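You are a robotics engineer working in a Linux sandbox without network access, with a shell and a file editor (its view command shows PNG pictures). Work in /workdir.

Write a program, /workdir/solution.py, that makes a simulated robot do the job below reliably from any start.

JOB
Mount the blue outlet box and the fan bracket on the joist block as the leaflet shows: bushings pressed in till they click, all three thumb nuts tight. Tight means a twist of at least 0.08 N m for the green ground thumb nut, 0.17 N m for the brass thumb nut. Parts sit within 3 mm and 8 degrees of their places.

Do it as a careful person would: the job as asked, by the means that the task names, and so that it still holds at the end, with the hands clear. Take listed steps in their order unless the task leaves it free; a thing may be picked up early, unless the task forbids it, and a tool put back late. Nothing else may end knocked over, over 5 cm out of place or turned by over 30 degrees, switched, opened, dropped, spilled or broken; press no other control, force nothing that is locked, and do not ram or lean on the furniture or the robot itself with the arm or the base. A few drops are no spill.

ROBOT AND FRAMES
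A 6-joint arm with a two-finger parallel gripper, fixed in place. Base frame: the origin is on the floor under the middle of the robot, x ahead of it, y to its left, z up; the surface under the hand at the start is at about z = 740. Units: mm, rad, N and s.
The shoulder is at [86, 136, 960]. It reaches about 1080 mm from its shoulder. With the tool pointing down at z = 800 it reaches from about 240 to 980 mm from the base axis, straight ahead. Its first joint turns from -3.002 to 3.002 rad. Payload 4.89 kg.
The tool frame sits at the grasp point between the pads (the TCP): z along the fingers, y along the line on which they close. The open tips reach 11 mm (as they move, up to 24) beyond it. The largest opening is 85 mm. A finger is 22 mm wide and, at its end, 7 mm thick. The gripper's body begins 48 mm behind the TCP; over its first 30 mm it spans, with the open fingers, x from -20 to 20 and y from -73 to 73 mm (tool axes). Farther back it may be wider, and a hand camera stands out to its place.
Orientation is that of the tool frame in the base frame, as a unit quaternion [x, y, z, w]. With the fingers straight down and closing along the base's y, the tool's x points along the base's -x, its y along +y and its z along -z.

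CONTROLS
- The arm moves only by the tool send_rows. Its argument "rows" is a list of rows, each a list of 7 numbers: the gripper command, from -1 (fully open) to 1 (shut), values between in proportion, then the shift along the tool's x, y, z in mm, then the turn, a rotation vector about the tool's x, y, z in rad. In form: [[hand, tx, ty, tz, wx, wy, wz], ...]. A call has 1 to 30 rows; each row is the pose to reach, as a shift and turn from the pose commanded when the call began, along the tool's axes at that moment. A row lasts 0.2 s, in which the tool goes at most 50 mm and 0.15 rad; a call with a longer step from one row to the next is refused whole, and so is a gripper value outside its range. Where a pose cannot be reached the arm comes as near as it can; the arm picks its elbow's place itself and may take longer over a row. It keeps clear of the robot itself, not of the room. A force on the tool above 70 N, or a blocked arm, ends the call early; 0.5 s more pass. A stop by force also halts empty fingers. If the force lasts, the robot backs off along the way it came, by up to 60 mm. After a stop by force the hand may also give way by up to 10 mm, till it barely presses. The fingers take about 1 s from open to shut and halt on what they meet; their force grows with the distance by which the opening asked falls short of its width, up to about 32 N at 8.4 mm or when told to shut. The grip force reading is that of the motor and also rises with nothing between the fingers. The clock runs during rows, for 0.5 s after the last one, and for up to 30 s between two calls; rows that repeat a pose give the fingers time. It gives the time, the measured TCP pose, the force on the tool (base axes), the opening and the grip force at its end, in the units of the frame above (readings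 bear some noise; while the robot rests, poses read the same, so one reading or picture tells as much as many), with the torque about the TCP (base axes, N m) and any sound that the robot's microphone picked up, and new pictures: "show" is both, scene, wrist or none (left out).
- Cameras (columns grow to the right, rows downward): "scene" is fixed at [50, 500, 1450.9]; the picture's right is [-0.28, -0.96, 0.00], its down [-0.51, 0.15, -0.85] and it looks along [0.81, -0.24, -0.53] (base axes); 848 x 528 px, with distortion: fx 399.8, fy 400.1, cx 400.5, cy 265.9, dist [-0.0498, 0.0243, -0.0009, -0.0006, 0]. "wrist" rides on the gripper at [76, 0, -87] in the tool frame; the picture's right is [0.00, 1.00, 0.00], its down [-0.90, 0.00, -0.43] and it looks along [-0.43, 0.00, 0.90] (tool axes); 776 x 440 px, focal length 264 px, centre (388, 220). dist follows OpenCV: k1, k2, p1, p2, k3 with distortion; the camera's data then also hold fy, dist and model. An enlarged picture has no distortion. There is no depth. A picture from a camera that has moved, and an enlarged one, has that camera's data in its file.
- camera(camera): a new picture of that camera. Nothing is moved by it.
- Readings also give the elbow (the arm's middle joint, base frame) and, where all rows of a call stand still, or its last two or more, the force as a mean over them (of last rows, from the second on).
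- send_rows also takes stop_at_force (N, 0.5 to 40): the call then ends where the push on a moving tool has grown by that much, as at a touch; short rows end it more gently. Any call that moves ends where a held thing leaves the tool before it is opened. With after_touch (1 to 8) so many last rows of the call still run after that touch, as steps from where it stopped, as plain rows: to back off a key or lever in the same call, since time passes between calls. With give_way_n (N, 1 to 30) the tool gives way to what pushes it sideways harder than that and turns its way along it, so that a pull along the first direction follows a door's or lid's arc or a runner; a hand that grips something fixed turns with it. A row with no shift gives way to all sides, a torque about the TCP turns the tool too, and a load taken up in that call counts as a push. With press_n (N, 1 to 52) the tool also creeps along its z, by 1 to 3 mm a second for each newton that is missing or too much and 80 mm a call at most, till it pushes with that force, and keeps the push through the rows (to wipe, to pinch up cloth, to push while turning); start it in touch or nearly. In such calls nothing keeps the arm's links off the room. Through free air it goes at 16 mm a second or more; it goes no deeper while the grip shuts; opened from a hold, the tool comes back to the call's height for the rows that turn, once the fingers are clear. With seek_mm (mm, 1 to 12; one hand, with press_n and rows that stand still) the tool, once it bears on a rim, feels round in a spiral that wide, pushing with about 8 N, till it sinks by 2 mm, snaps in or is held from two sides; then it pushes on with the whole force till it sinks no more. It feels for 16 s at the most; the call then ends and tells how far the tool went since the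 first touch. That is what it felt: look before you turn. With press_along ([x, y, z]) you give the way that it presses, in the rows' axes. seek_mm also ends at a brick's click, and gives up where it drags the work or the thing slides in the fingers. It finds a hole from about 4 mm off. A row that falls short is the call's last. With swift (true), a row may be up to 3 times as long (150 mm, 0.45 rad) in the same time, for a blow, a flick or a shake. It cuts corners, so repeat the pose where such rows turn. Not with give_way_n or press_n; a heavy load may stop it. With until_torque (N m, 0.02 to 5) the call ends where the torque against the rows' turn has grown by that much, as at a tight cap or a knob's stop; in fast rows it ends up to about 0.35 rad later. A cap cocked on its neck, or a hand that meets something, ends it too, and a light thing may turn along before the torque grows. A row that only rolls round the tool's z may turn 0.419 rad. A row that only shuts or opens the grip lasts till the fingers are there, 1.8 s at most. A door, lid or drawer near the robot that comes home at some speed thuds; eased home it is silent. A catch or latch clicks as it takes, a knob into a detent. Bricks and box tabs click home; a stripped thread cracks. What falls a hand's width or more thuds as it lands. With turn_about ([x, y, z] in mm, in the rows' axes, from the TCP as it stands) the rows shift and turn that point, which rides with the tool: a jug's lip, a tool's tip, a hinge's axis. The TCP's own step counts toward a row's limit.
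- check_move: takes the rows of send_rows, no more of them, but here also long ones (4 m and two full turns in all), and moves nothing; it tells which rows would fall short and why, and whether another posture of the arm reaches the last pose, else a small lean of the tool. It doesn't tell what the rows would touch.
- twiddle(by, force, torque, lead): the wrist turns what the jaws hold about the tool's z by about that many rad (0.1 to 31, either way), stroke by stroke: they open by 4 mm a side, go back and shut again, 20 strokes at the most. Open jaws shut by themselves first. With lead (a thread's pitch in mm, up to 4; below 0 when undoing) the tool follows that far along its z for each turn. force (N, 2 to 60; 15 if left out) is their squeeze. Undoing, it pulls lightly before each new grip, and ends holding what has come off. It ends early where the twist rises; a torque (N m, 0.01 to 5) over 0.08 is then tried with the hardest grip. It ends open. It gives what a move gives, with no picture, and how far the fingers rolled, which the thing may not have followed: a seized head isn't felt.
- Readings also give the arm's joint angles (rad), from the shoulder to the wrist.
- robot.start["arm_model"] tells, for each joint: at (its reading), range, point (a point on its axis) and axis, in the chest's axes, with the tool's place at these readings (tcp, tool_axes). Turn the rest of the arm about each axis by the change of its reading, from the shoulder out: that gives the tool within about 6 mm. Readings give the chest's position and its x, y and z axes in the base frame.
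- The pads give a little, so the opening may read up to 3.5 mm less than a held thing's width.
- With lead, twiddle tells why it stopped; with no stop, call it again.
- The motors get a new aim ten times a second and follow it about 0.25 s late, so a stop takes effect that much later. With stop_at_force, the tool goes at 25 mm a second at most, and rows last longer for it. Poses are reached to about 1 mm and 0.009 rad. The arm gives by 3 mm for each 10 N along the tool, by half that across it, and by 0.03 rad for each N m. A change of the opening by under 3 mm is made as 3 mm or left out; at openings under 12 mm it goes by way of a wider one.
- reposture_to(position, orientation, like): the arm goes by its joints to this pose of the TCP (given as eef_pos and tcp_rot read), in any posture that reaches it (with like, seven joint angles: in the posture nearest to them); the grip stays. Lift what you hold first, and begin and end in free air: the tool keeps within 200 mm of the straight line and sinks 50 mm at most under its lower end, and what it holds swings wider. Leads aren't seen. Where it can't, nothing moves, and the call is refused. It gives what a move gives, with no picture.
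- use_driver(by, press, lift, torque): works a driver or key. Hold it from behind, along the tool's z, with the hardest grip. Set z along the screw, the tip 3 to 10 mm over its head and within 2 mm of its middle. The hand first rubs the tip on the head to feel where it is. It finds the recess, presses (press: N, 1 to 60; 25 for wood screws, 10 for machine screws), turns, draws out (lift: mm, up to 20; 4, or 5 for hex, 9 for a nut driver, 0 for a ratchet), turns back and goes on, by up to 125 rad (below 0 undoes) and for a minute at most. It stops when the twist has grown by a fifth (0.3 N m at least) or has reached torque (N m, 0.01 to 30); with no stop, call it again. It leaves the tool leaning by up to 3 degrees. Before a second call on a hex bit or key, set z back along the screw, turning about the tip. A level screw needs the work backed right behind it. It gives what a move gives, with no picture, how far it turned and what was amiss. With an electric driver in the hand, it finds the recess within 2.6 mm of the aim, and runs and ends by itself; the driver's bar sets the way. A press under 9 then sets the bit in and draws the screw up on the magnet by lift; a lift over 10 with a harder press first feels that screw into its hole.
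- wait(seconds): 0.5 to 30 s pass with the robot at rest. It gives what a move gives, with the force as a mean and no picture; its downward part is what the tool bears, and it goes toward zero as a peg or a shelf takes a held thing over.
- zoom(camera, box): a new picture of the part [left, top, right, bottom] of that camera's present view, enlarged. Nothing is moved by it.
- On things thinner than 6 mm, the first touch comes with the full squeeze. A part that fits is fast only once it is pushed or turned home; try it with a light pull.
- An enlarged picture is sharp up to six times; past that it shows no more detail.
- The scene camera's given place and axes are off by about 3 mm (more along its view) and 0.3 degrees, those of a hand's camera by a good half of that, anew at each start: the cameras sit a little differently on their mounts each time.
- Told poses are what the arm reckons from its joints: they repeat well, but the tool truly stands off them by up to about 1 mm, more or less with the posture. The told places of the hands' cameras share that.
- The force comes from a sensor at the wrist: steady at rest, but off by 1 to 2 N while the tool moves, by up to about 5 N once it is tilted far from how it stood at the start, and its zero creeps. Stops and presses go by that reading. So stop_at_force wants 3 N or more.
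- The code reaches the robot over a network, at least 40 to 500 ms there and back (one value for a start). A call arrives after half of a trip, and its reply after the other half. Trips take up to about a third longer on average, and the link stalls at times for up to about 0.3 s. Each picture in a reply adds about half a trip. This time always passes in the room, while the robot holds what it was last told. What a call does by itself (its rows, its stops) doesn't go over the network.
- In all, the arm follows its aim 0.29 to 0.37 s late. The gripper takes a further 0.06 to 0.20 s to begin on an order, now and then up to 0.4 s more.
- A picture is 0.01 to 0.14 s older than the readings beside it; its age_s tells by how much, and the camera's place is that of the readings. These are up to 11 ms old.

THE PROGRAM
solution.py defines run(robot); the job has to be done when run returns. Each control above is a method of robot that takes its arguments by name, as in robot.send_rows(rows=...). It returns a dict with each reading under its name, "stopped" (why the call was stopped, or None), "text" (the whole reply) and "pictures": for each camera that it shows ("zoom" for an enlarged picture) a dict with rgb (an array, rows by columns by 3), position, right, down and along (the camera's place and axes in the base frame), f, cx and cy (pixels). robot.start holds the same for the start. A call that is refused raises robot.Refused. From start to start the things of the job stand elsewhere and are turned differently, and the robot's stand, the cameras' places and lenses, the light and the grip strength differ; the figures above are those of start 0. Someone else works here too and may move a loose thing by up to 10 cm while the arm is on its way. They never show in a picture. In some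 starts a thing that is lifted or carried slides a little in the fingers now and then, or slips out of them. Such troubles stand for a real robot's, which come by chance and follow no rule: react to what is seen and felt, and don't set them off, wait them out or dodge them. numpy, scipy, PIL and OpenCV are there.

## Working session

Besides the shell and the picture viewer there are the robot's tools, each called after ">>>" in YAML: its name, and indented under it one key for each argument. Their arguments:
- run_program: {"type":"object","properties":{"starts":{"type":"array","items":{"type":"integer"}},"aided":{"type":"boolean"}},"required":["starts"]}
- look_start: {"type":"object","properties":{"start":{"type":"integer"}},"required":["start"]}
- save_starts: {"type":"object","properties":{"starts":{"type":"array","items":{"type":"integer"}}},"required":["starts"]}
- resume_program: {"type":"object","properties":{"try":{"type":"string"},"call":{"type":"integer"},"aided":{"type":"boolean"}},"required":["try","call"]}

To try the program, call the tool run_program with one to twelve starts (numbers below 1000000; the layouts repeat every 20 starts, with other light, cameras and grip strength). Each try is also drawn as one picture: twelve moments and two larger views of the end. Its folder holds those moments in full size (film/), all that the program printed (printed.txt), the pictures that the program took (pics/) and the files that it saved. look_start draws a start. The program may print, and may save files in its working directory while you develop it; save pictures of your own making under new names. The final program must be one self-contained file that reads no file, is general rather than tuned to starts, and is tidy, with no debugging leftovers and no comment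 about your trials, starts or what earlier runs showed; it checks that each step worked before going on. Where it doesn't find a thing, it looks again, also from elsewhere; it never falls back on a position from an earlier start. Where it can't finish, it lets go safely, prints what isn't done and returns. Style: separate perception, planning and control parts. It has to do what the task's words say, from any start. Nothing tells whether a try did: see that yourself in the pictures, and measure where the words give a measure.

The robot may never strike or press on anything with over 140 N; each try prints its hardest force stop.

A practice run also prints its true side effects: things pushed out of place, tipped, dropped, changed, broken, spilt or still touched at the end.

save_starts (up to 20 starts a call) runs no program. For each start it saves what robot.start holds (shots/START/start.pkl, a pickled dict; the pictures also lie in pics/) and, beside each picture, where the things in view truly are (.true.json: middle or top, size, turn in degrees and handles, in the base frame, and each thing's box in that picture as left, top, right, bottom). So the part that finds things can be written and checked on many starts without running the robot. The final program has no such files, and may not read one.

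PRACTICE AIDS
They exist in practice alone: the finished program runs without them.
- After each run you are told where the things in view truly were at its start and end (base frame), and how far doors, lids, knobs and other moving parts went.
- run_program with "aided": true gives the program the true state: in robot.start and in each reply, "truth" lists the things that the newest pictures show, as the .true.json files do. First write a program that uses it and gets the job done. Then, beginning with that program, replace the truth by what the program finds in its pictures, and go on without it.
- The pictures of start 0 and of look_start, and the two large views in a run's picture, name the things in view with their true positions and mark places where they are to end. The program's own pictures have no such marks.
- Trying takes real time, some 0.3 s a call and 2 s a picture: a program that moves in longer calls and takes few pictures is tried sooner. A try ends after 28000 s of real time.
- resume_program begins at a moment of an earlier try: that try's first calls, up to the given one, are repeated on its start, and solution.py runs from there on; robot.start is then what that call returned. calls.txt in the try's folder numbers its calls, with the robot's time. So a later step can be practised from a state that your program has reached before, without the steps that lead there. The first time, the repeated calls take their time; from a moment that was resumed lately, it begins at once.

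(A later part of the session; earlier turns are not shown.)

```bash
cd /workdir; cat src/i_job.py
```

```text
# ======================================================================================
# The job
# ======================================================================================

TABLE_GUESS = 740.0

# seat: the part's pose in the block's frame; entry: how far above that it meets its stud or hole;
# release: how far above it the fingers let go.
Step = namedtuple('Step', 'kind seat entry release')


def on_studs(kind, height, release):
    return [Step(kind, shift(*at, height), STUD_TOP - height, release) for at in STUDS]


STEPS = ([Step(OUTLET_BOX, np.eye(4), STUD_TOP, 0),
          Step(GREEN_NUT, shift(0, 0, BOSS_TOP), GROUND_STUD_TOP - BOSS_TOP, 0)]
         + [Step(CABLE_BUSHING, shift(*at, BOX_FLOOR - 6), 6, 0) for at in CABLE_HOLES]
         + on_studs(STEEL_SPACER, 3, 13) + on_studs(RUBBER_ISOLATOR, 39, 0)
         + [Step(FAN_BRACKET, shift(0, 0, 48) @ turn(-45 * DEG * Z), STUD_TOP - 48, 0)]
         + on_studs(WIDE_WASHER, 51, 3.5) + on_studs(BRASS_NUT, 53, 0))

# pitch and torque (N m) to tighten it with; start: how far above its seat the nut meets the thread;
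# tips: how far above the seat the fingertips stay while they turn it.
Thread = namedtuple('Thread', 'pitch torque start tips')
THREADS = {GREEN_NUT.name: Thread(0.8, 0.125, 4.3, 4.0),
           BRASS_NUT.name: Thread(1.0, 0.23, 7.0, 7.3)}

# A part that has been brought to its place, its pose once it is home, and the hand's rotation.
Placed = namedtuple('Placed', 'thing seat hand')
HARDEST_PRESS, ATTEMPTS = 52.0, 9


class Fitter:
    """Looks, plans and moves, step by step."""

    def __init__(self, robot):
        self.arm = Arm(robot)
        self.kinematics = Kinematics(robot.start)
        self.bench = self.planner = self.load = self.placed = None
        self.wide_views = []

    # ---- moving and looking

    def go(self, goal, pace=40):
        way = self.planner.way(self.arm.aim, goal, self.arm.opening, self.load)
        self.arm.run_along(way, pace)

    def picture(self, points, margin, but=None):
        view = self.arm.close_view(points, margin)
        view.screens = self.bench.standing(but)
        return view

    def look_at(self, point, distance, margin, aside, slant, pitch, but=None, unlike=()):
        """A picture of a point; the angles are in degrees, aside counting from straight out."""
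        facing = heading(point) + aside * DEG
        self.go(self.planner.viewpoint(point, distance, self.arm.opening, facing,
                                       slant * DEG, pitch * DEG, but, unlike))
        return self.picture(point, margin, but)

    def look_twice(self, point, size, but=None):
        """Pictures from two sides of something of a size (its radius) at the block."""
        views = []
        for aside in (-40, 40):
            views.append(self.look_at(point, 160 + size, size + 12, aside, 28, 14, but, views))
        return views

    # ---- getting to know the bench

    def suppose_block(self, block):
        """Sets up a bench around a block, with everything taken to be high until it is seen."""
        self.bench = Bench(block)
        self.planner = Planner(self.kinematics, self.bench)

    def find_block(self):
        views = []
        for aside in np.array([0, -45, 45, -90, 90, 0]) * DEG:
            views.append(self.arm.wide_view())
            for frame in board_guesses(views, TABLE_GUESS, 2):
                self.suppose_block(frame)
                with suppress(OutOfReach):
                    view = self.look_at(frame[:3, 3], 440, 130, 0, 20, 0)
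                    view.screens = []
                    guesses = [frame @ turn(angle * DEG * Z) for angle in (-6, 0, 6)]
                    block, support, _ = search([view], BLOCK, guesses, 30, keep=2)[0]
                    if support > 0.5 and tilt_of(block) < 3 * DEG:
                        return self.suppose_block(levelled(block))
            self.go(turn(aside * Z) @ shift(480, 0, TABLE_GUESS + 400) @ hand_down(0))
        raise Trouble('the joist block is nowhere to be seen')

    def scan(self, rows=(-150, 30, 210), columns=(-330, 20, 370), aside=0.0):
        """Wide and enlarged pictures from above a grid of bench points."""
        wide, close = [], []
        facing = heading(self.bench.frame[:3, 0]) + aside
        self.arm.grip(FULL_OPENING)
        for number, x in enumerate(rows):
            for y in columns[::-1 if number % 2 else 1]:
                point = carry(self.bench.frame, (x, y, TABLE_TOP))
                with suppress(OutOfReach):
                    self.go(self.planner.viewpoint(point, 480, FULL_OPENING, facing,
                                                   18 * DEG, 8 * DEG))
                    wide.append(self.arm.wide_view())
                    close.append(self.arm.close_view(point, 120))
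        return wide, close

    def calibrate_camera(self):
        """Finds the camera's true place on the hand and the block's exact pose."""
        block, views = self.bench.block, []
        for aside, slant, pitch in ((0, 40, 20), (60, 25, 0), (125, 25, 0), (0, 0, -20),
                                    (-60, 45, 20), (-125, 25, 0), (-30, 20, 0)):
            views.append(self.look_at(carry(block, 10 * Z), 250, 100, aside, slant, pitch))
            views[-1].screens = []
        self.arm.mount, block = calibrate(views, BLOCK, block)
        if np.median([support_of(view, BLOCK, block) for view in views]) < 0.5:
            raise Trouble('the joist block cannot be measured')
        self.suppose_block(block)

    def survey(self):
        self.find_block()
        wide, close = self.scan()
        self.bench.set_heights(obstacle_heights(wide, self.bench))
        self.calibrate_camera()
        for view in wide + close:
            view.pose = view.tool @ self.arm.mount
        self.wide_views = wide
        self.bench.grey = board_grey(wide, self.bench)
        self.bench.set_heights(obstacle_heights(wide, self.bench))
        self.take_stock(wide, close)

    def follow_block(self):
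        """Measures the block and the box on it anew: both can be pushed about."""
        bench, flat = self.bench, (4, 4, 0.01, 1e-4, 1e-4, 0.05)
        for _ in range(3):
            views = self.look_twice(carry(bench.block, 10 * Z), 95)
            for view in views:
                view.screens = [thing.body for thing in bench.mounted]
            block, support, _ = refit(views, BLOCK, bench.block, flat)
            if support > 0.45:
                bench.move_block(block)
                for box in bench.mounted[:1]:
                    for view in views:
                        del view.screens[0]
                    box.pose = refit(views, BOX, box.pose).pose
                return
            view = self.look_at(bench.block[:3, 3], 440, 200, 0, 20, 0)
            view.screens = []
            guesses = [bench.block @ turn(angle * DEG * Z) for angle in range(-40, 41, 8)]
            block, support, _ = search([view], BLOCK, guesses, 110)[0]
            if support > 0.3:
                bench.move_block(shift((bench.block - block)[2, 3] * Z) @ levelled(block))
        raise NotFound('the joist block is not where it was')

    def misses(self, kind):
        """Whether a part of a kind is still needed but not known."""
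        known = [thing.kind for thing in self.bench.loose + self.bench.mounted]
        return known.count(kind) < sum(step.kind is kind for step in STEPS)

    def adopt(self, suspects):
        """Takes a closer look at what may be parts of one kind, until enough of them are known."""
        for thing in suspects:
            if self.bench.may_hold(thing.kind, thing.middle):
                self.bench.loose.append(thing)
                if not self.inspect(thing):
                    self.bench.forget(thing)
            if not self.misses(thing.kind):
                return

    def take_stock(self, wide, close):
        """Adds the needed parts that the views show."""
        bench = self.bench
        for kind in filter(self.misses, LARGE + SMALL):
            self.adopt(candidates(wide if kind in LARGE else close, kind, bench))
            bench.set_heights(np.minimum(bench.heights, obstacle_heights(self.wide_views, bench)))

    def inspect(self, thing):
        """Measures a loose part from two sides; False if it is not where it was thought to be."""
        kind, size = thing.kind, thing.kind.shape.radius
        for sides, slant in (((-30, 30), 30), ((-75, 75), 22), ((0, 120), 36)):
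            views, guesses = [], []
            for aside in sides:
                try:
                    views.append(self.look_at(thing.middle, 160 + size, size + 22, aside, slant, 14,
                                              thing, views))
                except OutOfReach:
                    return False
                fallen = kind in LARGE and tilt_of(thing.pose) > 12 * DEG
                seen = recognise(views[-1], kind, thing.middle, self.bench, 16,
                                 [pose(thing.pose[:3, :3])] if fallen else [])
                guesses.append(seen)
                if seen.sureness > 0.5:
                    thing.pose = seen.pose
            seen = triangulate(views, kind, [guess.pose for guess in guesses], self.bench)
            if seen.sureness > 0.42:
                thing.pose, thing.sureness = seen.pose, seen.sureness
                return self.bench.may_hold(kind, thing.middle, thing)
            if max(guess.sureness for guess in guesses + [seen]) < 0.3:
                break
        return False

    def look_at_block_for(self, kind):
        """Looks from all round for a part that has fallen on the block, into the box or by it."""
        views = []
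        for aside, slant in ((0, 0), (-50, 24), (50, 24), (0, -20)):
            with suppress(OutOfReach):
                views.append(self.look_at(self.bench.block[:3, 3], 270, 115, aside, slant,
                                          slant - 14, unlike=views))
        self.adopt(candidates(views, kind, self.bench, at_block=True))

    def look_for(self, thing):
        """Forgets a part that is not where it was, and looks for it around that place."""
        bench, kind = self.bench, thing.kind
        bench.forget(thing)
        x, y, _ = carry(inverse(bench.frame), thing.middle)
        for aside in np.array([0, 80, -50]) * DEG:
            if self.misses(kind):
                self.take_stock(*self.scan([x], [y], aside))
            if self.misses(kind) and np.hypot(x, y) < 220 and not aside:
                self.look_at_block_for(kind)

    def locate(self, kind):
        """A loose part of a kind, freshly measured. Sweeps the bench anew if none is known."""
        sweeps = [dict(rows=(-220, -60, 120), columns=(-450, -150, 150, 450), aside=aside * DEG)
                  for aside in (0, 50, -50)]
        for _ in range(10):
            known = [thing for thing in self.bench.loose if thing.kind is kind]
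            if known:
                if self.inspect(known[-1]):
                    return known[-1]
                self.look_for(known[-1])
            elif sweeps:
                self.bench.mistaken.clear()
                self.take_stock(*self.scan(**sweeps.pop()))
                if self.misses(kind):
                    self.look_at_block_for(kind)
        raise NotFound(f'the {kind.name} is nowhere to be seen')

    # ---- taking a part

    def pick(self, thing, grasp):
        """Grips a part and lifts it a little."""
        arm, kind = self.arm, thing.kind
        thing.failed_grasps.append(grasp.tool)
        arm.grip(grasp.width + grasp.spare)
        ready = grasp.tool @ shift(0, 0, -STANDOFF)
        self.go(ready)
        view = self.picture(thing.middle, kind.shape.radius + 6, thing)
        if support_of(view, kind.shape, thing.pose) < 0.3:
            raise Trouble(f'the {kind.name} has moved')
        arm.settle(ready[:3, 3], 0.5)
        arm.feel(STANDOFF * grasp.tool[:3, 2], 5)
        if length(arm.pose[:3, 3] - grasp.tool[:3, 3]) > 2.5:
            arm.move(ready)
            raise Trouble(f'the fingers met something at the {kind.name}')
        if grasp.probe:
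            arm.feel(-grasp.probe * Z, 3, 0.5)
            arm.follow([shift(-0.7 * Z) @ arm.aim] * 3)
        arm.grip(grasp.width - (5 if kind is RUBBER_ISOLATOR else 9))
        thing.pose = grasp.part
        grip = inverse(arm.pose) @ grasp.part
        grip[1, 3] = (inverse(grasp.tool) @ grasp.part)[1, 3]
        self.load = Load(thing, grip, grasp.width)
        arm.move(shift(25 * Z) @ arm.aim, 10)
        self.measure_load()
        thing.failed_grasps.clear()

    def jaws_hold(self):
        """Whether something keeps the jaws from closing as far as they are told to."""
        return self.arm.reply['finger_force'] > 3 and self.arm.opening > self.arm.asked + 1

    def measure_load(self, also=np.empty((0, 3))):
        """Finds how the part lies in the fingers, from a picture that also holds other points."""
        thing, grip, _ = self.load
        points = carry(self.arm.pose @ grip, thing.kind.shape.points[::5])
        view = self.picture(np.vstack([points, also]), 7, thing)
        fit = held_part(view, thing.kind, grip)
        if fit.support < (0.55 if thing.kind in LARGE else 0.0 if self.jaws_hold() else 0.6):
            raise Trouble(f'the {thing.kind.name} is not in the fingers')
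        if fit.support > 0.3:
            self.load = self.load._replace(grip=fit.pose)
        view.screens.append(Body(thing.kind.shape, view.tool @ self.load.grip))
        return view

    def let_go(self, spare):
        """Opens a little and draws the hand back."""
        arm, (thing, grip, width) = self.arm, self.load
        thing.pose, self.load = arm.pose @ grip, None
        arm.grip(max(width + spare, arm.opening))
        arm.move(arm.aim @ shift(0, 0, -STANDOFF), 12)

    def set_down(self):
        """Stands the held part on a free spot."""
        goal = self.planner.set_down(self.load, self.load.thing.middle)
        self.go(shift(20 * Z) @ goal, 25)
        self.arm.feel(-24 * Z, 3, 1.0)
        self.let_go(12)

    def held_straight(self):
        """Whether the part can be mounted as it is held."""
        kind, grip = self.load.thing.kind, self.load.grip
        lean = tilt_of(-grip)
        if kind in LARGE:
            return lean < LARGE_PART_LEAN
        if kind.name in THREADS:
            return lean < 4 * DEG and abs(grip[0, 3]) < 2
        most = 10 * DEG + SCOOP_LEAN * (kind is WIDE_WASHER)
        return lean < most and grip[2, 3] > kind.tips + tip_reach(kind.width) - 5

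    def make_room(self, thing):
        """Sets aside the loose part that lies nearest to one that the hand cannot get at."""
        others = {gaps([other.body], thing.middle[None], 200)[0]: other
                  for other in self.bench.loose if other is not thing}
        nearest = others[min(others)] if others and min(others) < 90 else None
        if not nearest or not self.inspect(nearest):
            raise Trouble(f'the hand cannot get at the {thing.kind.name}')
        self.pick(nearest, self.planner.grasp(nearest, []))
        self.set_down()

    def fetch(self, step):
        """Takes the part for a step; one that lies or leans is stood up first."""
        kind = step.kind
        for _ in range(5):
            if not self.load:
                thing = self.locate(kind)
                try:
                    grasp = self.planner.grasp(thing, self.seats_of(step))
                except OutOfReach:
                    self.make_room(thing)
                    continue
                self.pick(thing, grasp)
            if self.load.thing.kind is kind and self.held_straight():
                return
            self.set_down()
        raise Trouble(f'the {kind.name} does not stay upright')

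    # ---- mounting it

    def host_of(self, step):
        """The body whose stud or hole takes a part."""
        inside = step.kind in (GREEN_NUT, CABLE_BUSHING)
        return self.bench.mounted[0].body if inside else Body(BLOCK, self.bench.block)

    def seats_of(self, step):
        """The like poses that a part may have when it is mounted."""
        turns = 2 if step.kind is OUTLET_BOX else 1 if step.kind is FAN_BRACKET else 24
        seat = self.host_of(step).pose @ step.seat
        return [seat @ turn(2 * np.pi * n / turns * Z) for n in range(turns)]

    def offer(self, step):
        """Holds the part just over its stud or hole."""
        kind, host = step.kind, self.host_of(step)
        seat = self.planner.seat_turn(self.load, self.seats_of(step), kind.width + 6, step.release)
        hand = seat @ inverse(self.load.grip)
        self.placed = Placed(self.load.thing, seat, hand[:3, :3])
        self.go(shift((step.entry + 30) * Z) @ hand, 25)
        view = self.measure_load(carry(seat, list(product((-8, 8), (-8, 8), [step.entry]))))
        if not self.held_straight():
            raise Trouble(f'the {kind.name} has turned in the fingers')
        view.screens = [body for body in view.screens if body.shape is not host.shape]
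        drift = drift_of(view, host)
        if drift is None:
            raise Trouble(f'the place for the {kind.name} has moved')
        seat = shift(drift) @ seat
        self.placed = self.placed._replace(seat=seat)
        goal = shift((step.entry + 6) * Z) @ seat @ inverse(self.load.grip)
        self.arm.move(shift((self.arm.aim - goal)[2, 3] * Z) @ goal, 12)
        if not self.arm.feel((goal - self.arm.aim)[:3, 3], 6, 4):
            raise Trouble(f'something is in the way of the {kind.name}')
        self.arm.settle(goal[:3, 3])

    def height_over_seat(self):
        return (self.arm.pose @ self.load.grip)[2, 3] - self.placed.seat[2, 3]

    def lower(self, step):
        """Lowers the part by feel; where it catches, tries again a little to the side.

        A nut that stops at one height all round is on its thread, and must not be lifted again.
        """
        arm, start, heights = self.arm, self.arm.aim, []
        thread = THREADS.get(step.kind.name)
        enough = thread.start + 1.2 if thread else step.release + 2.5
        for aside in [0 * X, *circle(1.1)[::3], *circle(2.0)[::2], 0 * X]:
            if heights:
                arm.move(shift(aside - 3 * Z) @ start, 8)
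            arm.feel((step.release - self.height_over_seat() - 2 * (step.release == 0)) * Z, 6, 1.5)
            heights.append(self.height_over_seat())
            if heights[-1] < enough:
                return
        if not thread or max(heights) > step.entry + 4:
            arm.move(start, 8)
            raise Trouble(f'the {step.kind.name} does not go onto its place')

    def place(self, step):
        """Puts the held part on its stud or into its hole; a nut is given its first turns."""
        self.offer(step)
        self.arm.sounds = ''
        self.lower(step)
        thread = THREADS.get(step.kind.name)
        if thread:
            self.arm.twiddle(by=12, force=15, torque=thread.torque, lead=thread.pitch)
        self.let_go(6)

    def reach_over(self, height, opening):
        """Brings the fingertips to a height over the seat, the last stretch straight down."""
        _, seat, hand = self.placed
        goal = pose(hand, carry(seat, (height + tip_reach(opening)) * Z))
        self.arm.grip(opening)
        self.go(shift(25 * Z) @ goal, 25)
        self.arm.settle(goal[:3, 3] + 25 * Z, 0.5)
        if not self.arm.feel(-25 * Z, 6):
            raise Trouble('the fingers met something on their way down')

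    def tighten(self, step):
        """Runs a nut down its stud until it holds the torque."""
        arm, thread, opening = self.arm, THREADS[step.kind.name], step.kind.width + 10
        self.reach_over(thread.tips + 1, opening)
        position = carry(self.placed.seat, (thread.tips + tip_reach(step.kind.width)) * Z)
        for _ in range(5):
            arm.grip(opening)
            arm.settle(position, 0.5)
            arm.twiddle(by=15, force=15, torque=thread.torque, lead=thread.pitch / 4)
            outcome = str(arm.reply['stopped'])
            if 'torque asked' in outcome or 'nothing' in outcome:
                break
        arm.grip(opening)
        arm.move(shift(STANDOFF * Z) @ arm.aim, 12)
        if 'torque asked' not in outcome:
            raise Trouble(f'the {step.kind.name} is not tight')

    def press_home(self):
        """Presses on a bushing's flange with the fingertips until it clicks."""
        arm = self.arm
        self.reach_over(24, 13)
        above, idle = arm.aim, arm.force[2]
        arm.feel(-8 * Z, 4, 1.0)
        for _ in range(12):
            missing = HARDEST_PRESS - (arm.force[2] - idle)
            if 'snap' in arm.sounds or missing < 2:
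                break
            arm.follow([shift(-min(4, missing / 3) * Z) @ arm.aim] * 4)
        arm.move(shift(30 * Z) @ above, 8)
        if 'snap' not in arm.sounds:
            raise Trouble('the bushing has not clicked')

    def check_placed(self, step):
        """Looks at the place; gives the placed part's pose there relative to its seat, or None."""
        (thing, seat, _), shape = self.placed, step.kind.shape
        views = self.look_twice(carry(seat, shape.middle), shape.radius, thing)
        fit = max((refit(views, shape, shift(lift * Z) @ seat)
                   for lift in np.arange(0, min(step.entry, 12), 3)), key=lambda fit: fit.merit)
        miss = inverse(seat) @ fit.pose
        if fit.support < 0.35 or length(miss[:2, 3]) > 5:
            return None
        thing.pose = fit.pose
        return miss

    def secure(self, step):
        """Makes the placed part fast and checks that it sits."""
        kind, thing = step.kind, self.placed.thing
        if kind.name in THREADS:
            self.tighten(step)
        elif kind is CABLE_BUSHING:
            self.press_home()
        miss = self.check_placed(step)
        if miss is None or length(miss[:3, 3]) > 2.8 or tilt_of(miss) > 6 * DEG:
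            raise Trouble(f'the {kind.name} does not sit right')
        self.bench.loose.remove(thing)
        self.bench.mounted.append(thing)
        self.placed = None

    # ---- the whole of it

    def rise_to(self, height, pace):
        way = self.planner.rise(self.arm.aim, height)
        poses = [self.kinematics.forward(joints) for joints in way[1:]]
        self.arm.run_along(poses or [self.arm.aim], pace)

    def get_clear(self):
        """Lifts the hand after a mishap and notes where a lost part may have fallen."""
        arm = self.arm
        arm.aim = arm.pose
        if self.load and not self.jaws_hold():
            (thing, grip, width), self.load = self.load, None
            thing.pose = arm.pose @ grip
            thing.pose[2, 3] = self.bench.ground(thing.middle)
            arm.grip(width + 6)
        with suppress(OutOfReach):
            self.rise_to(arm.aim[2, 3] + 40, 12)

    def recover(self, step, keep_part):
        """Sorts things out after a mishap: a part stays in its place only if it lies well there."""
        self.get_clear()
        if self.load and not keep_part:
            self.set_down()
        elif self.placed and not self.load:
            miss = self.check_placed(step)
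            if miss is None and self.inspect(self.placed.thing):
                miss = inverse(self.placed.seat) @ self.placed.thing.pose
            if miss is not None:
                fastens = step.kind.name in THREADS or step.kind is CABLE_BUSHING
                highest = step.entry + 2 if fastens else 2.8
                if length(miss[:3, 3]) < highest and tilt_of(miss) < 6 * DEG * (1 + fastens):
                    return
        self.placed = None

    def get_ready(self):
        """Surveys the bench, starting anew after a mishap."""
        for _ in range(3):
            try:
                return self.survey()
            except MISHAPS as trouble:
                print(f'Looking again: {trouble}.')
                self.get_clear()
        raise Trouble('the bench could not be surveyed')

    def carry_out(self, step):
        """Does one step, trying again after mishaps."""
        for attempt in range(ATTEMPTS):
            try:
                if attempt:
                    self.recover(step, keep_part=attempt % 3)
                if not self.placed:
                    if not self.load:
                        self.follow_block()
                    self.fetch(step)
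                    self.place(step)
                return self.secure(step)
            except NotFound:
                raise
            except MISHAPS as trouble:
                print(f'Trying again: {trouble}.')
        raise Trouble(f'the {step.kind.name} could not be mounted')

    def stand_back(self):
        """Puts down whatever is held and leaves the hand high over the bench."""
        self.get_clear()
        if self.load:
            self.set_down()
        self.rise_to(self.bench.table + 300, 40)
```

```bash
cd /workdir; cat src/f_plan.py src/g_arm.py src/z_run.py
```

```text
# tool: the hand's pose; width: the part's between the pads; spare: by how much the jaws are wider
# on the way there; part: of the part's like poses, the one that suits the hand;
# probe: how much farther the fingertips go to feel for the ground beside a flat part.
Grasp = namedtuple('Grasp', 'tool width spare part probe', defaults=[0.0])
# grip: the part's pose in the tool frame.
Load = namedtuple('Load', 'thing grip width')

CAMERA_UP_LIMIT, CAMERA_DOWN_LIMIT = 60 * DEG, 36 * DEG
STANDOFF, TALLEST_PART = 40.0, 60.0
LARGE_PART_LEAN, SCOOP_LEAN = 30 * DEG, 20 * DEG


def hand_down(facing):
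    """The hand pointing down, its camera looking towards a heading."""
    return turn(facing * Z) @ turn(np.pi * Y)


def cheapest(options, extra_cost):
    """The option of least cost, from (cost, option) pairs and a dear function that adds to it."""
    best, least = None, np.inf
    for cost, option in sorted(options, key=lambda pair: pair[0]):
        if cost >= least:
            break
        cost += extra_cost(option)
        if cost < least:
            best, least = option, cost
    return best


class Planner:
    """Chooses ways, viewpoints, grasps and places that keep the arm clear of everything."""

    def __init__(self, kinematics, bench):
        self.kinematics, self.bench = kinematics, bench

    def arm_gap(self, joints):
        spine = self.kinematics.spine(joints)
        return min(self.bench.gaps(spine, limit=90).min(), self.bench.room_gaps(spine).min()) - 52

    def crowding(self, tools, opening, but=None, wanted=8.0):
        """The cost of coming nearer to things than wanted; infinite for a touch or out of reach."""
        points, margins = hand_points(round(opening))
        nearest = wanted
        for tool in tools:
            world = carry(tool, points)
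            if (self.bench.ground_gaps(world) - margins).min() < 0:
                return np.inf
            kit = (gaps(self.bench.standing(but), world, 30) - margins).min()
            joints = self.kinematics.solve(tool) if kit >= 0 else None
            if joints is None or self.kinematics.spine(joints)[:, 2].min() < self.bench.table + 70:
                return np.inf
            room = (self.bench.room_gaps(world) - margins).min()
            nearest = min(nearest, kit, room, self.arm_gap(joints))
        return wanted - nearest + 3 * max(0, -nearest)

    def turns_freely(self, tool):
        """Whether the hand reaches a pose and can turn a little either way there."""
        joints = self.kinematics.solve(tool)
        return joints is not None and abs(joints[5]) < self.kinematics.range[5, 1] - 0.25

    def way_gap(self, way, opening, load, floor=0.0):
        """The least gap along a way, given as joint angles; floor is a height to keep over."""
        points, least = hand_points(round(opening))[0][::3], np.inf
        if load:
            points = np.vstack([points, carry(load.grip, load.thing.kind.shape.points[::2])])
        for joints in way:
            world = carry(self.kinematics.forward(joints), points)
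            least = min(least, self.bench.gaps(world, load and load.thing).min(),
                        self.bench.room_gaps(world).min(), self.arm_gap(joints) + 10,
                        world[:, 2].min() - floor)
        return least

    def rise(self, start, height):
        """Joint angles from a pose up to a height, drawing in where the arm is stretched."""
        way, place = [self.kinematics.solve(start, leeway=-np.inf)], start
        while way[0] is not None and place[2, 3] < height - 0.1:
            up = min(20, height - place[2, 3]) * Z
            inward = unit(place[:3, 3] * (-1, -1, 0))
            steps = (shift(up + pull * inward) @ place for pull in (0, 8, 20, -15))
            leeway = min(0.06, self.kinematics.leeway(way[-1]) - 0.005)
            solved = ((step, self.kinematics.solve(step, way[-1], leeway)) for step in steps)
            place, joints = next(((p, j) for p, j in solved if j is not None), (None, None))
            if joints is None:
                break
            way.append(joints)
        return way

    def way(self, start, goal, opening, load=None):
        """Poses from start to goal: up, across as low as is safe, and down."""
        best, widest = None, -np.inf
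        for height in max(start[2, 3], goal[2, 3]) + np.array([0, 35, 70, 110, 160, 220, 280]):
            up, down = self.rise(start, height), self.rise(goal, height)[::-1]
            if up[0] is None or down[-1] is None:
                break
            turning = np.abs(down[0] - up[-1]) * (50, 50, 40, 20, 20, 7)
            across = np.linspace(up[-1], down[0], 3 + int(turning.max()))
            ends = min(self.way_gap([end], opening, load) for end in (up[0], down[-1]))
            gap = self.way_gap(across, opening, load, self.bench.table + TALLEST_PART)
            gap += min(0, self.way_gap(up + down, opening, load) - min(ends, 15) + 2)
            if length(start[:3, 3] - goal[:3, 3]) < 25 and gap > ends - 3:
                gap = np.inf
            if gap > widest + 3:
                best, widest = up + list(across[1:-1]) + down, gap
            if gap > 20:
                break
        if best is None:
            raise Trouble('no way leads there')
        return [self.kinematics.forward(joints) for joints in best[1:-1]] + [goal]

    def viewpoint(self, point, distance, opening, facing, slant, pitch, but=None, unlike=()):
        """A hand pose from which the camera sees a point, as nearly as possible as asked.

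        slant is the angle of the line of sight from the plumb line, pitch that of the fingers;
        unlike are views that this one should differ from.
        """
        options = []
        for aside, steeper, lean, farther in product(range(-150, 181, 30), (0, -15, 12, 25),
                                                     (0, 15, -15, 30), (1, 1.25, 1.55, 2)):
            sight, fingers_out = slant + steeper * DEG, pitch + lean * DEG
            if -8 * DEG < sight - fingers_out < 39 * DEG:
                hand = hand_down(facing + aside * DEG)
                eye = point - distance * farther * (hand @ turn(-sight * Y))[:3, 2]
                tool = hand @ turn(-fingers_out * Y)
                tool[:3, 3] = eye - tool[:3, :3] @ CAMERA_MOUNT[:3, 3]
                cost = abs(aside) / 15 + abs(steeper) / 5 + abs(lean) / 5 + 12 * (farther - 1)
                cost += sum(max(0, 22 - angle_between(eye - point, view.eye - point) / DEG)
                            for view in unlike)
                options.append((cost, tool))

        def extra_cost(tool):
            hidden = not self.bench.open_sight(carry(tool, CAMERA_MOUNT[:3, 3]), point, but)
            return self.crowding([tool], opening, wanted=22) + 25 * hidden

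        tool = cheapest(options, extra_cost)
        if tool is None:
            raise OutOfReach('no viewpoint is within reach')
        return tool

    def grasp(self, thing, seats):
        """The best grasp of a part that is to go to one of the seats, unlike those that failed."""
        kind = thing.kind
        if kind in LARGE:
            options = large_grasps(thing)
        else:
            options = round_grasps(thing) + (scoops if kind is WIDE_WASHER else plucks)(thing)
        outward = unit(thing.middle * (1, 1, 0))
        options = [(cost + 2 * (1 + grasp.tool[:3, 0] @ outward) + 2 * tilt_of(-grasp.tool)
                    + sum(15 for old in thing.failed_grasps
                          if length((old - grasp.tool)[:3, :3]) < 0.6), grasp)
                   for cost, grasp in options]

        def extra_cost(grasp):
            hold, opening = inverse(grasp.part) @ grasp.tool, grasp.width + grasp.spare
            way = [grasp.tool @ shift(0, 0, -back) for back in (0, STANDOFF / 2, STANDOFF)]
            if kind in LARGE:
                hand = np.vstack([carry(tool, hand_points(round(opening))[0]) for tool in way])
                if gaps([thing.body], hand, 5).min() < 1:
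                    return np.inf
                if seats and tilt_of(-hold) < LARGE_PART_LEAN and not any(
                        self.turns_freely(seat @ hold) for seat in seats):
                    return np.inf
            closed = self.crowding([grasp.tool], grasp.width, thing, wanted=0)
            return closed if closed == np.inf else closed + self.crowding(way, opening, thing)

        grasp = cheapest(options, extra_cost)
        if grasp is None:
            raise OutOfReach(f'the hand cannot get at the {kind.name}')
        return grasp

    def set_down(self, load, near):
        """A hand pose that stands the held part on a free spot, as upright as the hand allows."""
        bench, kind = self.bench, load.thing.kind
        lean = np.arctan2(load.grip[0, 2], -load.grip[2, 2]) * (abs(load.grip[1, 2]) < 0.7)
        pitch = np.clip(lean, -CAMERA_DOWN_LIMIT, CAMERA_UP_LIMIT)
        spots = carry(bench.frame, [(x, y, TABLE_TOP + 12) for x in range(-230, 130, 20)
                                    for y in range(-420, 460, 20)])
        local = carry(inverse(bench.frame), spots)
        astride = np.abs(board_rim(local)) < kind.shape.radius + (0 if kind in LARGE else 18)
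        space = np.minimum(gaps(bench.standing(load.thing), spots, 130), bench.room_gaps(spots))
        reach = np.hypot(spots[:, 0], spots[:, 1])
        costs = (np.linalg.norm(spots - near, axis=1) / 60 + np.maximum(110 - space, 0) / 6
                 + np.maximum(np.abs(reach - 590) - 130, 0) / 8)
        costs[astride] += 8 if kind in LARGE else np.inf
        costs[space < kind.shape.radius + (5 if kind in LARGE else 25)] = np.inf
        options = []
        for index in np.argsort(costs)[:40]:
            for aside, less in product(range(-150, 181, 30), (0, 6, 15)):
                eased = pitch - np.sign(pitch) * min(abs(pitch), less * DEG)
                tool = hand_down(heading(spots[index]) + aside * DEG) @ turn(eased * Y)
                part = carry(tool @ load.grip, kind.shape.points)
                pads = carry(tool, fingers(round(load.width)).points)
                tool[:2, 3] = spots[index, :2] - part.mean(0)[:2]
                tool[2, 3] = bench.ground(spots[index]) - np.vstack([part, pads])[:, 2].min() + 2
                options.append((costs[index] + abs(aside) / 45 + less, tool))
        tool = cheapest(options, lambda tool: self.crowding(
            [tool, shift(25 * Z) @ tool, tool @ shift(0, 0, -STANDOFF)], load.width + 10,
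            load.thing, wanted=15))
        if tool is None:
            raise Trouble(f'no room to set the {kind.name} down')
        return tool

    def seat_turn(self, load, seats, opening, lift):
        """Of the like poses of a part on its seat, the one at which the hand has most room."""
        points, options = hand_points(round(opening))[0], []
        for seat in seats:
            tool = shift(lift * Z) @ seat @ inverse(load.grip)
            options.append((1 + tool[:3, 0] @ unit(seat[:3, 3] * (1, 1, 0)), (seat, tool)))

        def extra_cost(option):
            tool = option[1]
            if self.kinematics.solve(tool) is None:
                return np.inf
            tight = np.maximum(4 - gaps(self.bench.fixed(), carry(tool, points), 10), 0)
            return ((tight ** 2).sum() / 20
                    + self.crowding([shift(70 * Z) @ tool], opening, load.thing, wanted=0))

        best = cheapest(options, extra_cost)
        if best is None:
            raise Trouble(f'the hand cannot bring the {load.thing.kind.name} to its place')
        return best[0]


def straight_grasp(kind, place):
    """The hand along the part's axis, closing along the part's y."""
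    return place @ shift(0, 0, kind.tips + tip_reach(kind.width)) @ turn(np.pi * Y)


def large_grasps(thing):
    """(cost, grasp) pairs: the bracket by its ring, the box by one of its walls."""
    kind = thing.kind
    if kind is FAN_BRACKET and tilt_of(thing.pose) > 60 * DEG:
        return leg_grasps(thing)
    if kind is FAN_BRACKET:
        holds = [(turn((side + spin) * DEG * Z), 12, abs(spin) / 10)
                 for side in (0, 180) for spin in (0, -30, 30)]
    else:
        holds = [(turn(wall * np.pi / 2 * Z) @ shift(0, 58, 0) @ turn(side * np.pi * Z), 18, 0)
                 for wall in range(4) for side in (0, 1)]
    return [(cost + abs(lean) / 2 + 5 * bool(lean),
             Grasp(thing.pose @ hold @ shift(0, 0, kind.tips + 5) @ turn(lean * DEG * Y)
                   @ straight_grasp(kind, shift(0, 0, -kind.tips - 5 + abs(lean) / 8)),
                   kind.width, spare, thing.pose))
            for hold, spare, cost in holds for lean in (0, -12, 12, -24, 24)]


def points_down(hand):
    """Whether the hand is steep enough for its body and its camera to stay off the table."""
    return hand[2, 2] < -np.cos(CAMERA_UP_LIMIT) and hand[2, 0] > -np.sin(CAMERA_DOWN_LIMIT)


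def tilt_left(lean):
    """How far from upright a part stays that is gripped at a lean (in degrees) and set down."""
    return max(0, lean * DEG - CAMERA_UP_LIMIT, -lean * DEG - CAMERA_DOWN_LIMIT)


def leg_grasps(thing):
    """(cost, grasp) pairs for a bracket that lies on its side: by the edges of its upper leg."""
    leg, options = thing.pose @ shift(0, np.sign(thing.pose[2, 1]) * 27.7, 21.5), []
    for spin, lean in product((-90, 90), range(-114, 115, 6)):
        hand = leg @ turn(spin * DEG * Z) @ turn((np.pi + lean * DEG) * Y)
        if abs(lean) > 40 and points_down(hand):
            tool = hand @ shift(0, 0, 7 - tip_reach(LEG_WIDTH))
            options.append((25 * tilt_left(lean), Grasp(tool, LEG_WIDTH, 14, thing.pose)))
    return options


def round_grasps(thing):
    """(cost, grasp) pairs for a turned part, however it lies."""
    kind, options = thing.kind, []
    middle = kind.shape.middle
    flipped = thing.pose @ shift(middle) @ turn(np.pi * X) @ shift(-middle)
    floor = carry(thing.pose, kind.shape.points)[:, 2].min()
    for place in (thing.pose, flipped)[:1 + kind.flips]:
        tilt = tilt_of(place)
        level = heading(place[2, :2])
        if np.sin(tilt) < 0.2:
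            spins = np.arange(0, 360, 15)
        else:
            spins = np.add.outer((0, 180), (0, -12, 12, -25, 25) if tilt < 1 else (0,)).ravel()
        for spin, lean in product(spins, np.arange(-180, 181, 6)):
            part = place @ turn((level + spin * DEG) * Z)
            turned = part @ turn((np.pi + lean * DEG) * Y)
            if not points_down(turned):
                continue
            hold = leaning_grasp(kind, part, lean, floor) if lean else straight_grasp(kind, part)
            if hold is None:
                continue
            cost = (12 + abs(lean) / 30 + 25 * tilt_left(lean)) * bool(lean) + 6 * abs(turned[2, 1])
            options += [(cost + tight, Grasp(hold, kind.width, spare, part))
                        for spare, tight in ((12, 0), (6, 3))]
    return options


def scoops(thing):
    """(cost, grasp) pairs for a washer that lies flat: the pads' corners slide over the ground."""
    kind, options = thing.kind, []
    for spin, spare in product(range(0, 360, 15), (8, 5)):
        part = thing.pose @ turn(spin * DEG * Z)
        tool = (part @ shift(1.5, 0, 2) @ turn((np.pi + SCOOP_LEAN) * Y)
                @ shift(PAD_HALF_WIDTH, 0, -tip_reach(kind.width)))
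        options.append((16 - spare / 2, Grasp(tool, kind.width, spare, part, 5.0)))
    return options


def plucks(thing):
    """(cost, grasp) pairs from straight above, off centre or by the ends, for a cramped part."""
    kind, axis, options = thing.kind, thing.pose[:3, 2], []
    waist = carry(thing.pose, np.mean(kind.band) * Z)
    points = carry(thing.pose, kind.shape.points) - waist
    for angle in range(0, 360, 15):
        askew = 12 * (abs(axis[2]) < 0.9 and angle % 90 > 0)
        hand = hand_down(heading(axis) + angle * DEG)
        along, across, depth = (points @ hand[:3, :3]).T
        width, reach = np.ptp(across), max(7, np.ptp(along) / 2 - 3)
        for share, spare in product(np.linspace(-1, 1, 11), (10, 5)):
            tool = shift(waist) @ hand @ shift(share * reach, across.min() + width / 2,
                                               min(4, depth.max() - 1.5) - tip_reach(width))
            options.append((90 + askew + 6 * abs(share) - spare / 2,
                            Grasp(tool, width, spare, thing.pose)))
    return options


def leaning_grasp(kind, part, lean, floor):
    """The hand at an angle to the part's axis, with as much of the part as can be on the pads."""
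    tool = part @ turn((np.pi + lean * DEG) * Y)
    tip = tip_reach(kind.width)
    spots = np.array([(x, 0, tip - depth) for x in np.arange(-8, 9, 1.0)
                      for depth in np.arange(0, 16, 1.0)])
    positions = carry(part, np.mean(kind.band) * Z) - spots @ tool[:3, :3].T
    corners = positions[:, None] + np.array([(x, 0, tip) for x in (-11, 11)]) @ tool[:3, :3].T
    underside = ((corners - part[:3, 3]) @ part[:3, 2]).min(1)
    along = np.linspace(-0.5, 0.5, 15)[:, None] * np.ptp(kind.band) * (part[:3, 2] @ tool[:3, :3])
    line = spots[:, None] + along
    inset = np.minimum(PAD_HALF_WIDTH - np.abs(line[..., 0]), tip - line[..., 2])
    bearing = np.clip(inset, 0, 2.5).mean(1) / 2.5 * np.ptp(kind.band)
    merit = np.minimum(bearing, 12) + np.minimum(underside - 1, 0) * (abs(lean) <= 66)
    merit[(corners[..., 2].min(1) < floor + 1.5) | (bearing < min(3, np.ptp(kind.band) / 2))] = -99
    best = np.argmax(merit - 0.02 * np.abs(spots[:, 0]))
    return pose(tool[:3, :3], positions[best]) if merit[best] > -99 else None


# ======================================================================================
# Control
# ======================================================================================

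class Arm:
    """Moves the arm to poses of the base frame and takes pictures with its camera."""

    def __init__(self, robot):
        self.robot, self.reply = robot, robot.start
        self.aim = self.pose
        self.asked = min(self.opening, FULL_OPENING)
        self.mount = CAMERA_MOUNT
        self.lens = robot.start['pictures']['wrist']
        self.sounds = ''

    @property
    def pose(self):
        return pose(Rotation.from_quat(self.reply['tcp_rot']).as_matrix(), self.reply['eef_pos'])

    @property
    def opening(self):
        return self.reply['opening']

    @property
    def force(self):
        return np.array(self.reply['force'])

    def call(self, control, **arguments):
        try:
            self.reply = getattr(self.robot, control)(**arguments)
        except self.robot.Refused as refusal:
            raise Trouble(f'the robot refused a move: {refusal}') from None
        self.sounds += self.reply['text'].partition('heard:')[2]

    def follow(self, poses, **options):
        """Runs through poses, a row each; False if a force or an obstacle ended that early."""
        grip = float(np.clip(1 - 2 * self.asked / FULL_OPENING, -1, 1))
        for first in range(0, len(poses), 30):
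            part, start = poses[first:first + 30], self.aim
            rows = [[grip, *untwist(inverse(start) @ place).tolist()] for place in part]
            self.call('send_rows', rows=rows, **options)
            self.aim = part[-1]
            if self.reply['stopped']:
                self.aim = self.stopping_place([start] + part)
                return False
        return True

    def stopping_place(self, poses):
        """The pose that stays commanded after a stop: on the way, as far as the tool got."""
        here = self.pose
        way = [blend(a, b, share) for a, b in zip(poses, poses[1:])
               for share in np.linspace(0, 1, 2 + int(5 * length(b[:3, 3] - a[:3, 3])))]
        nearest = min(way, key=lambda place: length(place[:3, 3] - here[:3, 3])
                      + 100 * length(place[:3, :3] - here[:3, :3]))
        return nearest if length(nearest[:3, 3] - here[:3, 3]) < 3 else here

    def run_along(self, way, pace=40):
        """Follows a dense list of poses, starting and ending gently."""
        way = [self.aim] + list(way)
        steps = [untwist(inverse(a) @ b) for a, b in zip(way, way[1:])]
        marks = np.cumsum([0] + [max(length(s[:3]) / pace, length(s[3:]) / 0.13, 1e-6)
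                                 for s in steps])
        count = int(np.ceil(marks[-1])) + 2
        paces = np.minimum(np.minimum(np.arange(count), np.arange(count)[::-1]) + 1, 3) / 3
        places = np.interp(np.cumsum(paces) / paces.sum() * marks[-1], marks, range(len(way)))
        index = np.minimum(places.astype(int), len(way) - 2)
        rows = [blend(way[i], way[i + 1], place - i) for i, place in zip(index, places)]
        if not self.follow(rows + rows[-1:]):
            raise Trouble('the move was cut short: ' + str(self.reply['stopped']))
        miss = untwist(inverse(self.aim) @ self.pose)
        if length(miss[:3]) > 2 or length(miss[3:]) > 0.012:
            goal, self.aim = self.aim, self.pose
            if length(miss[:3]) > 12 or length(miss[3:]) > 0.1 or not self.follow([goal] * 2):
                raise OutOfReach('the arm did not get where it was sent')

    def move(self, goal, pace=30):
        self.run_along([goal], pace)

    def feel(self, offset, force=4.0, pace=2.0):
        """Shifts slowly in a straight line; False if it met something on the way."""
        count = max(1, int(np.ceil(length(offset) / pace)))
        return self.follow([shift(offset * (i + 1) / count) @ self.aim for i in range(count)],
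                           stop_at_force=force)

    def settle(self, position, tolerance=0.35):
        """Corrects the aim until the TCP reads as near to a position as the arm can get it."""
        idle = self.force
        for tries in range(6):
            miss = position - self.pose[:3, 3]
            touching = length(self.force - idle) > 6
            if touching or length(miss * (1, 1, 0.6)) < tolerance + 0.08 * tries:
                break
            self.follow([shift(0.7 * miss) @ self.aim] * 2)

    def grip(self, opening):
        self.asked = float(np.clip(opening, 0, FULL_OPENING))
        self.follow([self.aim] * 3)

    def twiddle(self, **how):
        self.call('twiddle', **how)
        roll = untwist(inverse(self.aim) @ self.pose)[5]
        self.aim = pose((self.aim @ turn(roll * Z))[:3, :3], self.pose[:3, 3])
        self.asked = self.opening

    def view(self, picture):
        return View(picture, self.reply['eef_pos'], self.mount, self.opening)

    def wide_view(self):
        return self.view(self.robot.camera(camera='wrist')['pictures']['wrist'])

    def close_view(self, points, margin):
        """An enlarged picture that holds the points and so many mm around them."""
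        local = carry(inverse(self.pose @ self.mount), np.atleast_2d(points))
        local[:, 2] = np.maximum(local[:, 2], 20)
        size = np.array(self.lens['rgb'].shape[1::-1])
        pixels = (self.lens['cx'], self.lens['cy']) + self.lens['f'] * local[:, :2] / local[:, 2:]
        around = self.lens['f'] * margin / local[:, 2:] * (1 + (local[:, :2] / local[:, 2:]) ** 2)
        low, high = (np.clip(edge, 0, size) for edge in ((pixels - around).min(0),
                                                         (pixels + around).max(0)))
        half = size / 2 * np.clip(((high - low) / size).max(), 1 / 6, 1)
        middle = np.clip((low + high) / 2, half, size - half)
        box = np.r_[middle - half, middle + half].round().astype(int).tolist()
        return self.view(self.robot.zoom(camera='wrist', box=box)['pictures']['zoom'])


def run(robot):
    fitter, left = Fitter(robot), list(STEPS)
    try:
        fitter.get_ready()
        while left:
            fitter.carry_out(left[0])
            left.pop(0)
        print('All parts are mounted; the bushings have clicked and the nuts are tight.')
    except MISHAPS as trouble:
        missing = ', '.join(step.kind.name for step in left)
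        print(f'Stopped: {trouble}. Not mounted: {missing}.')
    try:
        if fitter.planner:
            fitter.stand_back()
    except MISHAPS as trouble:
        print(f'The hand could not stand back: {trouble}.')
```

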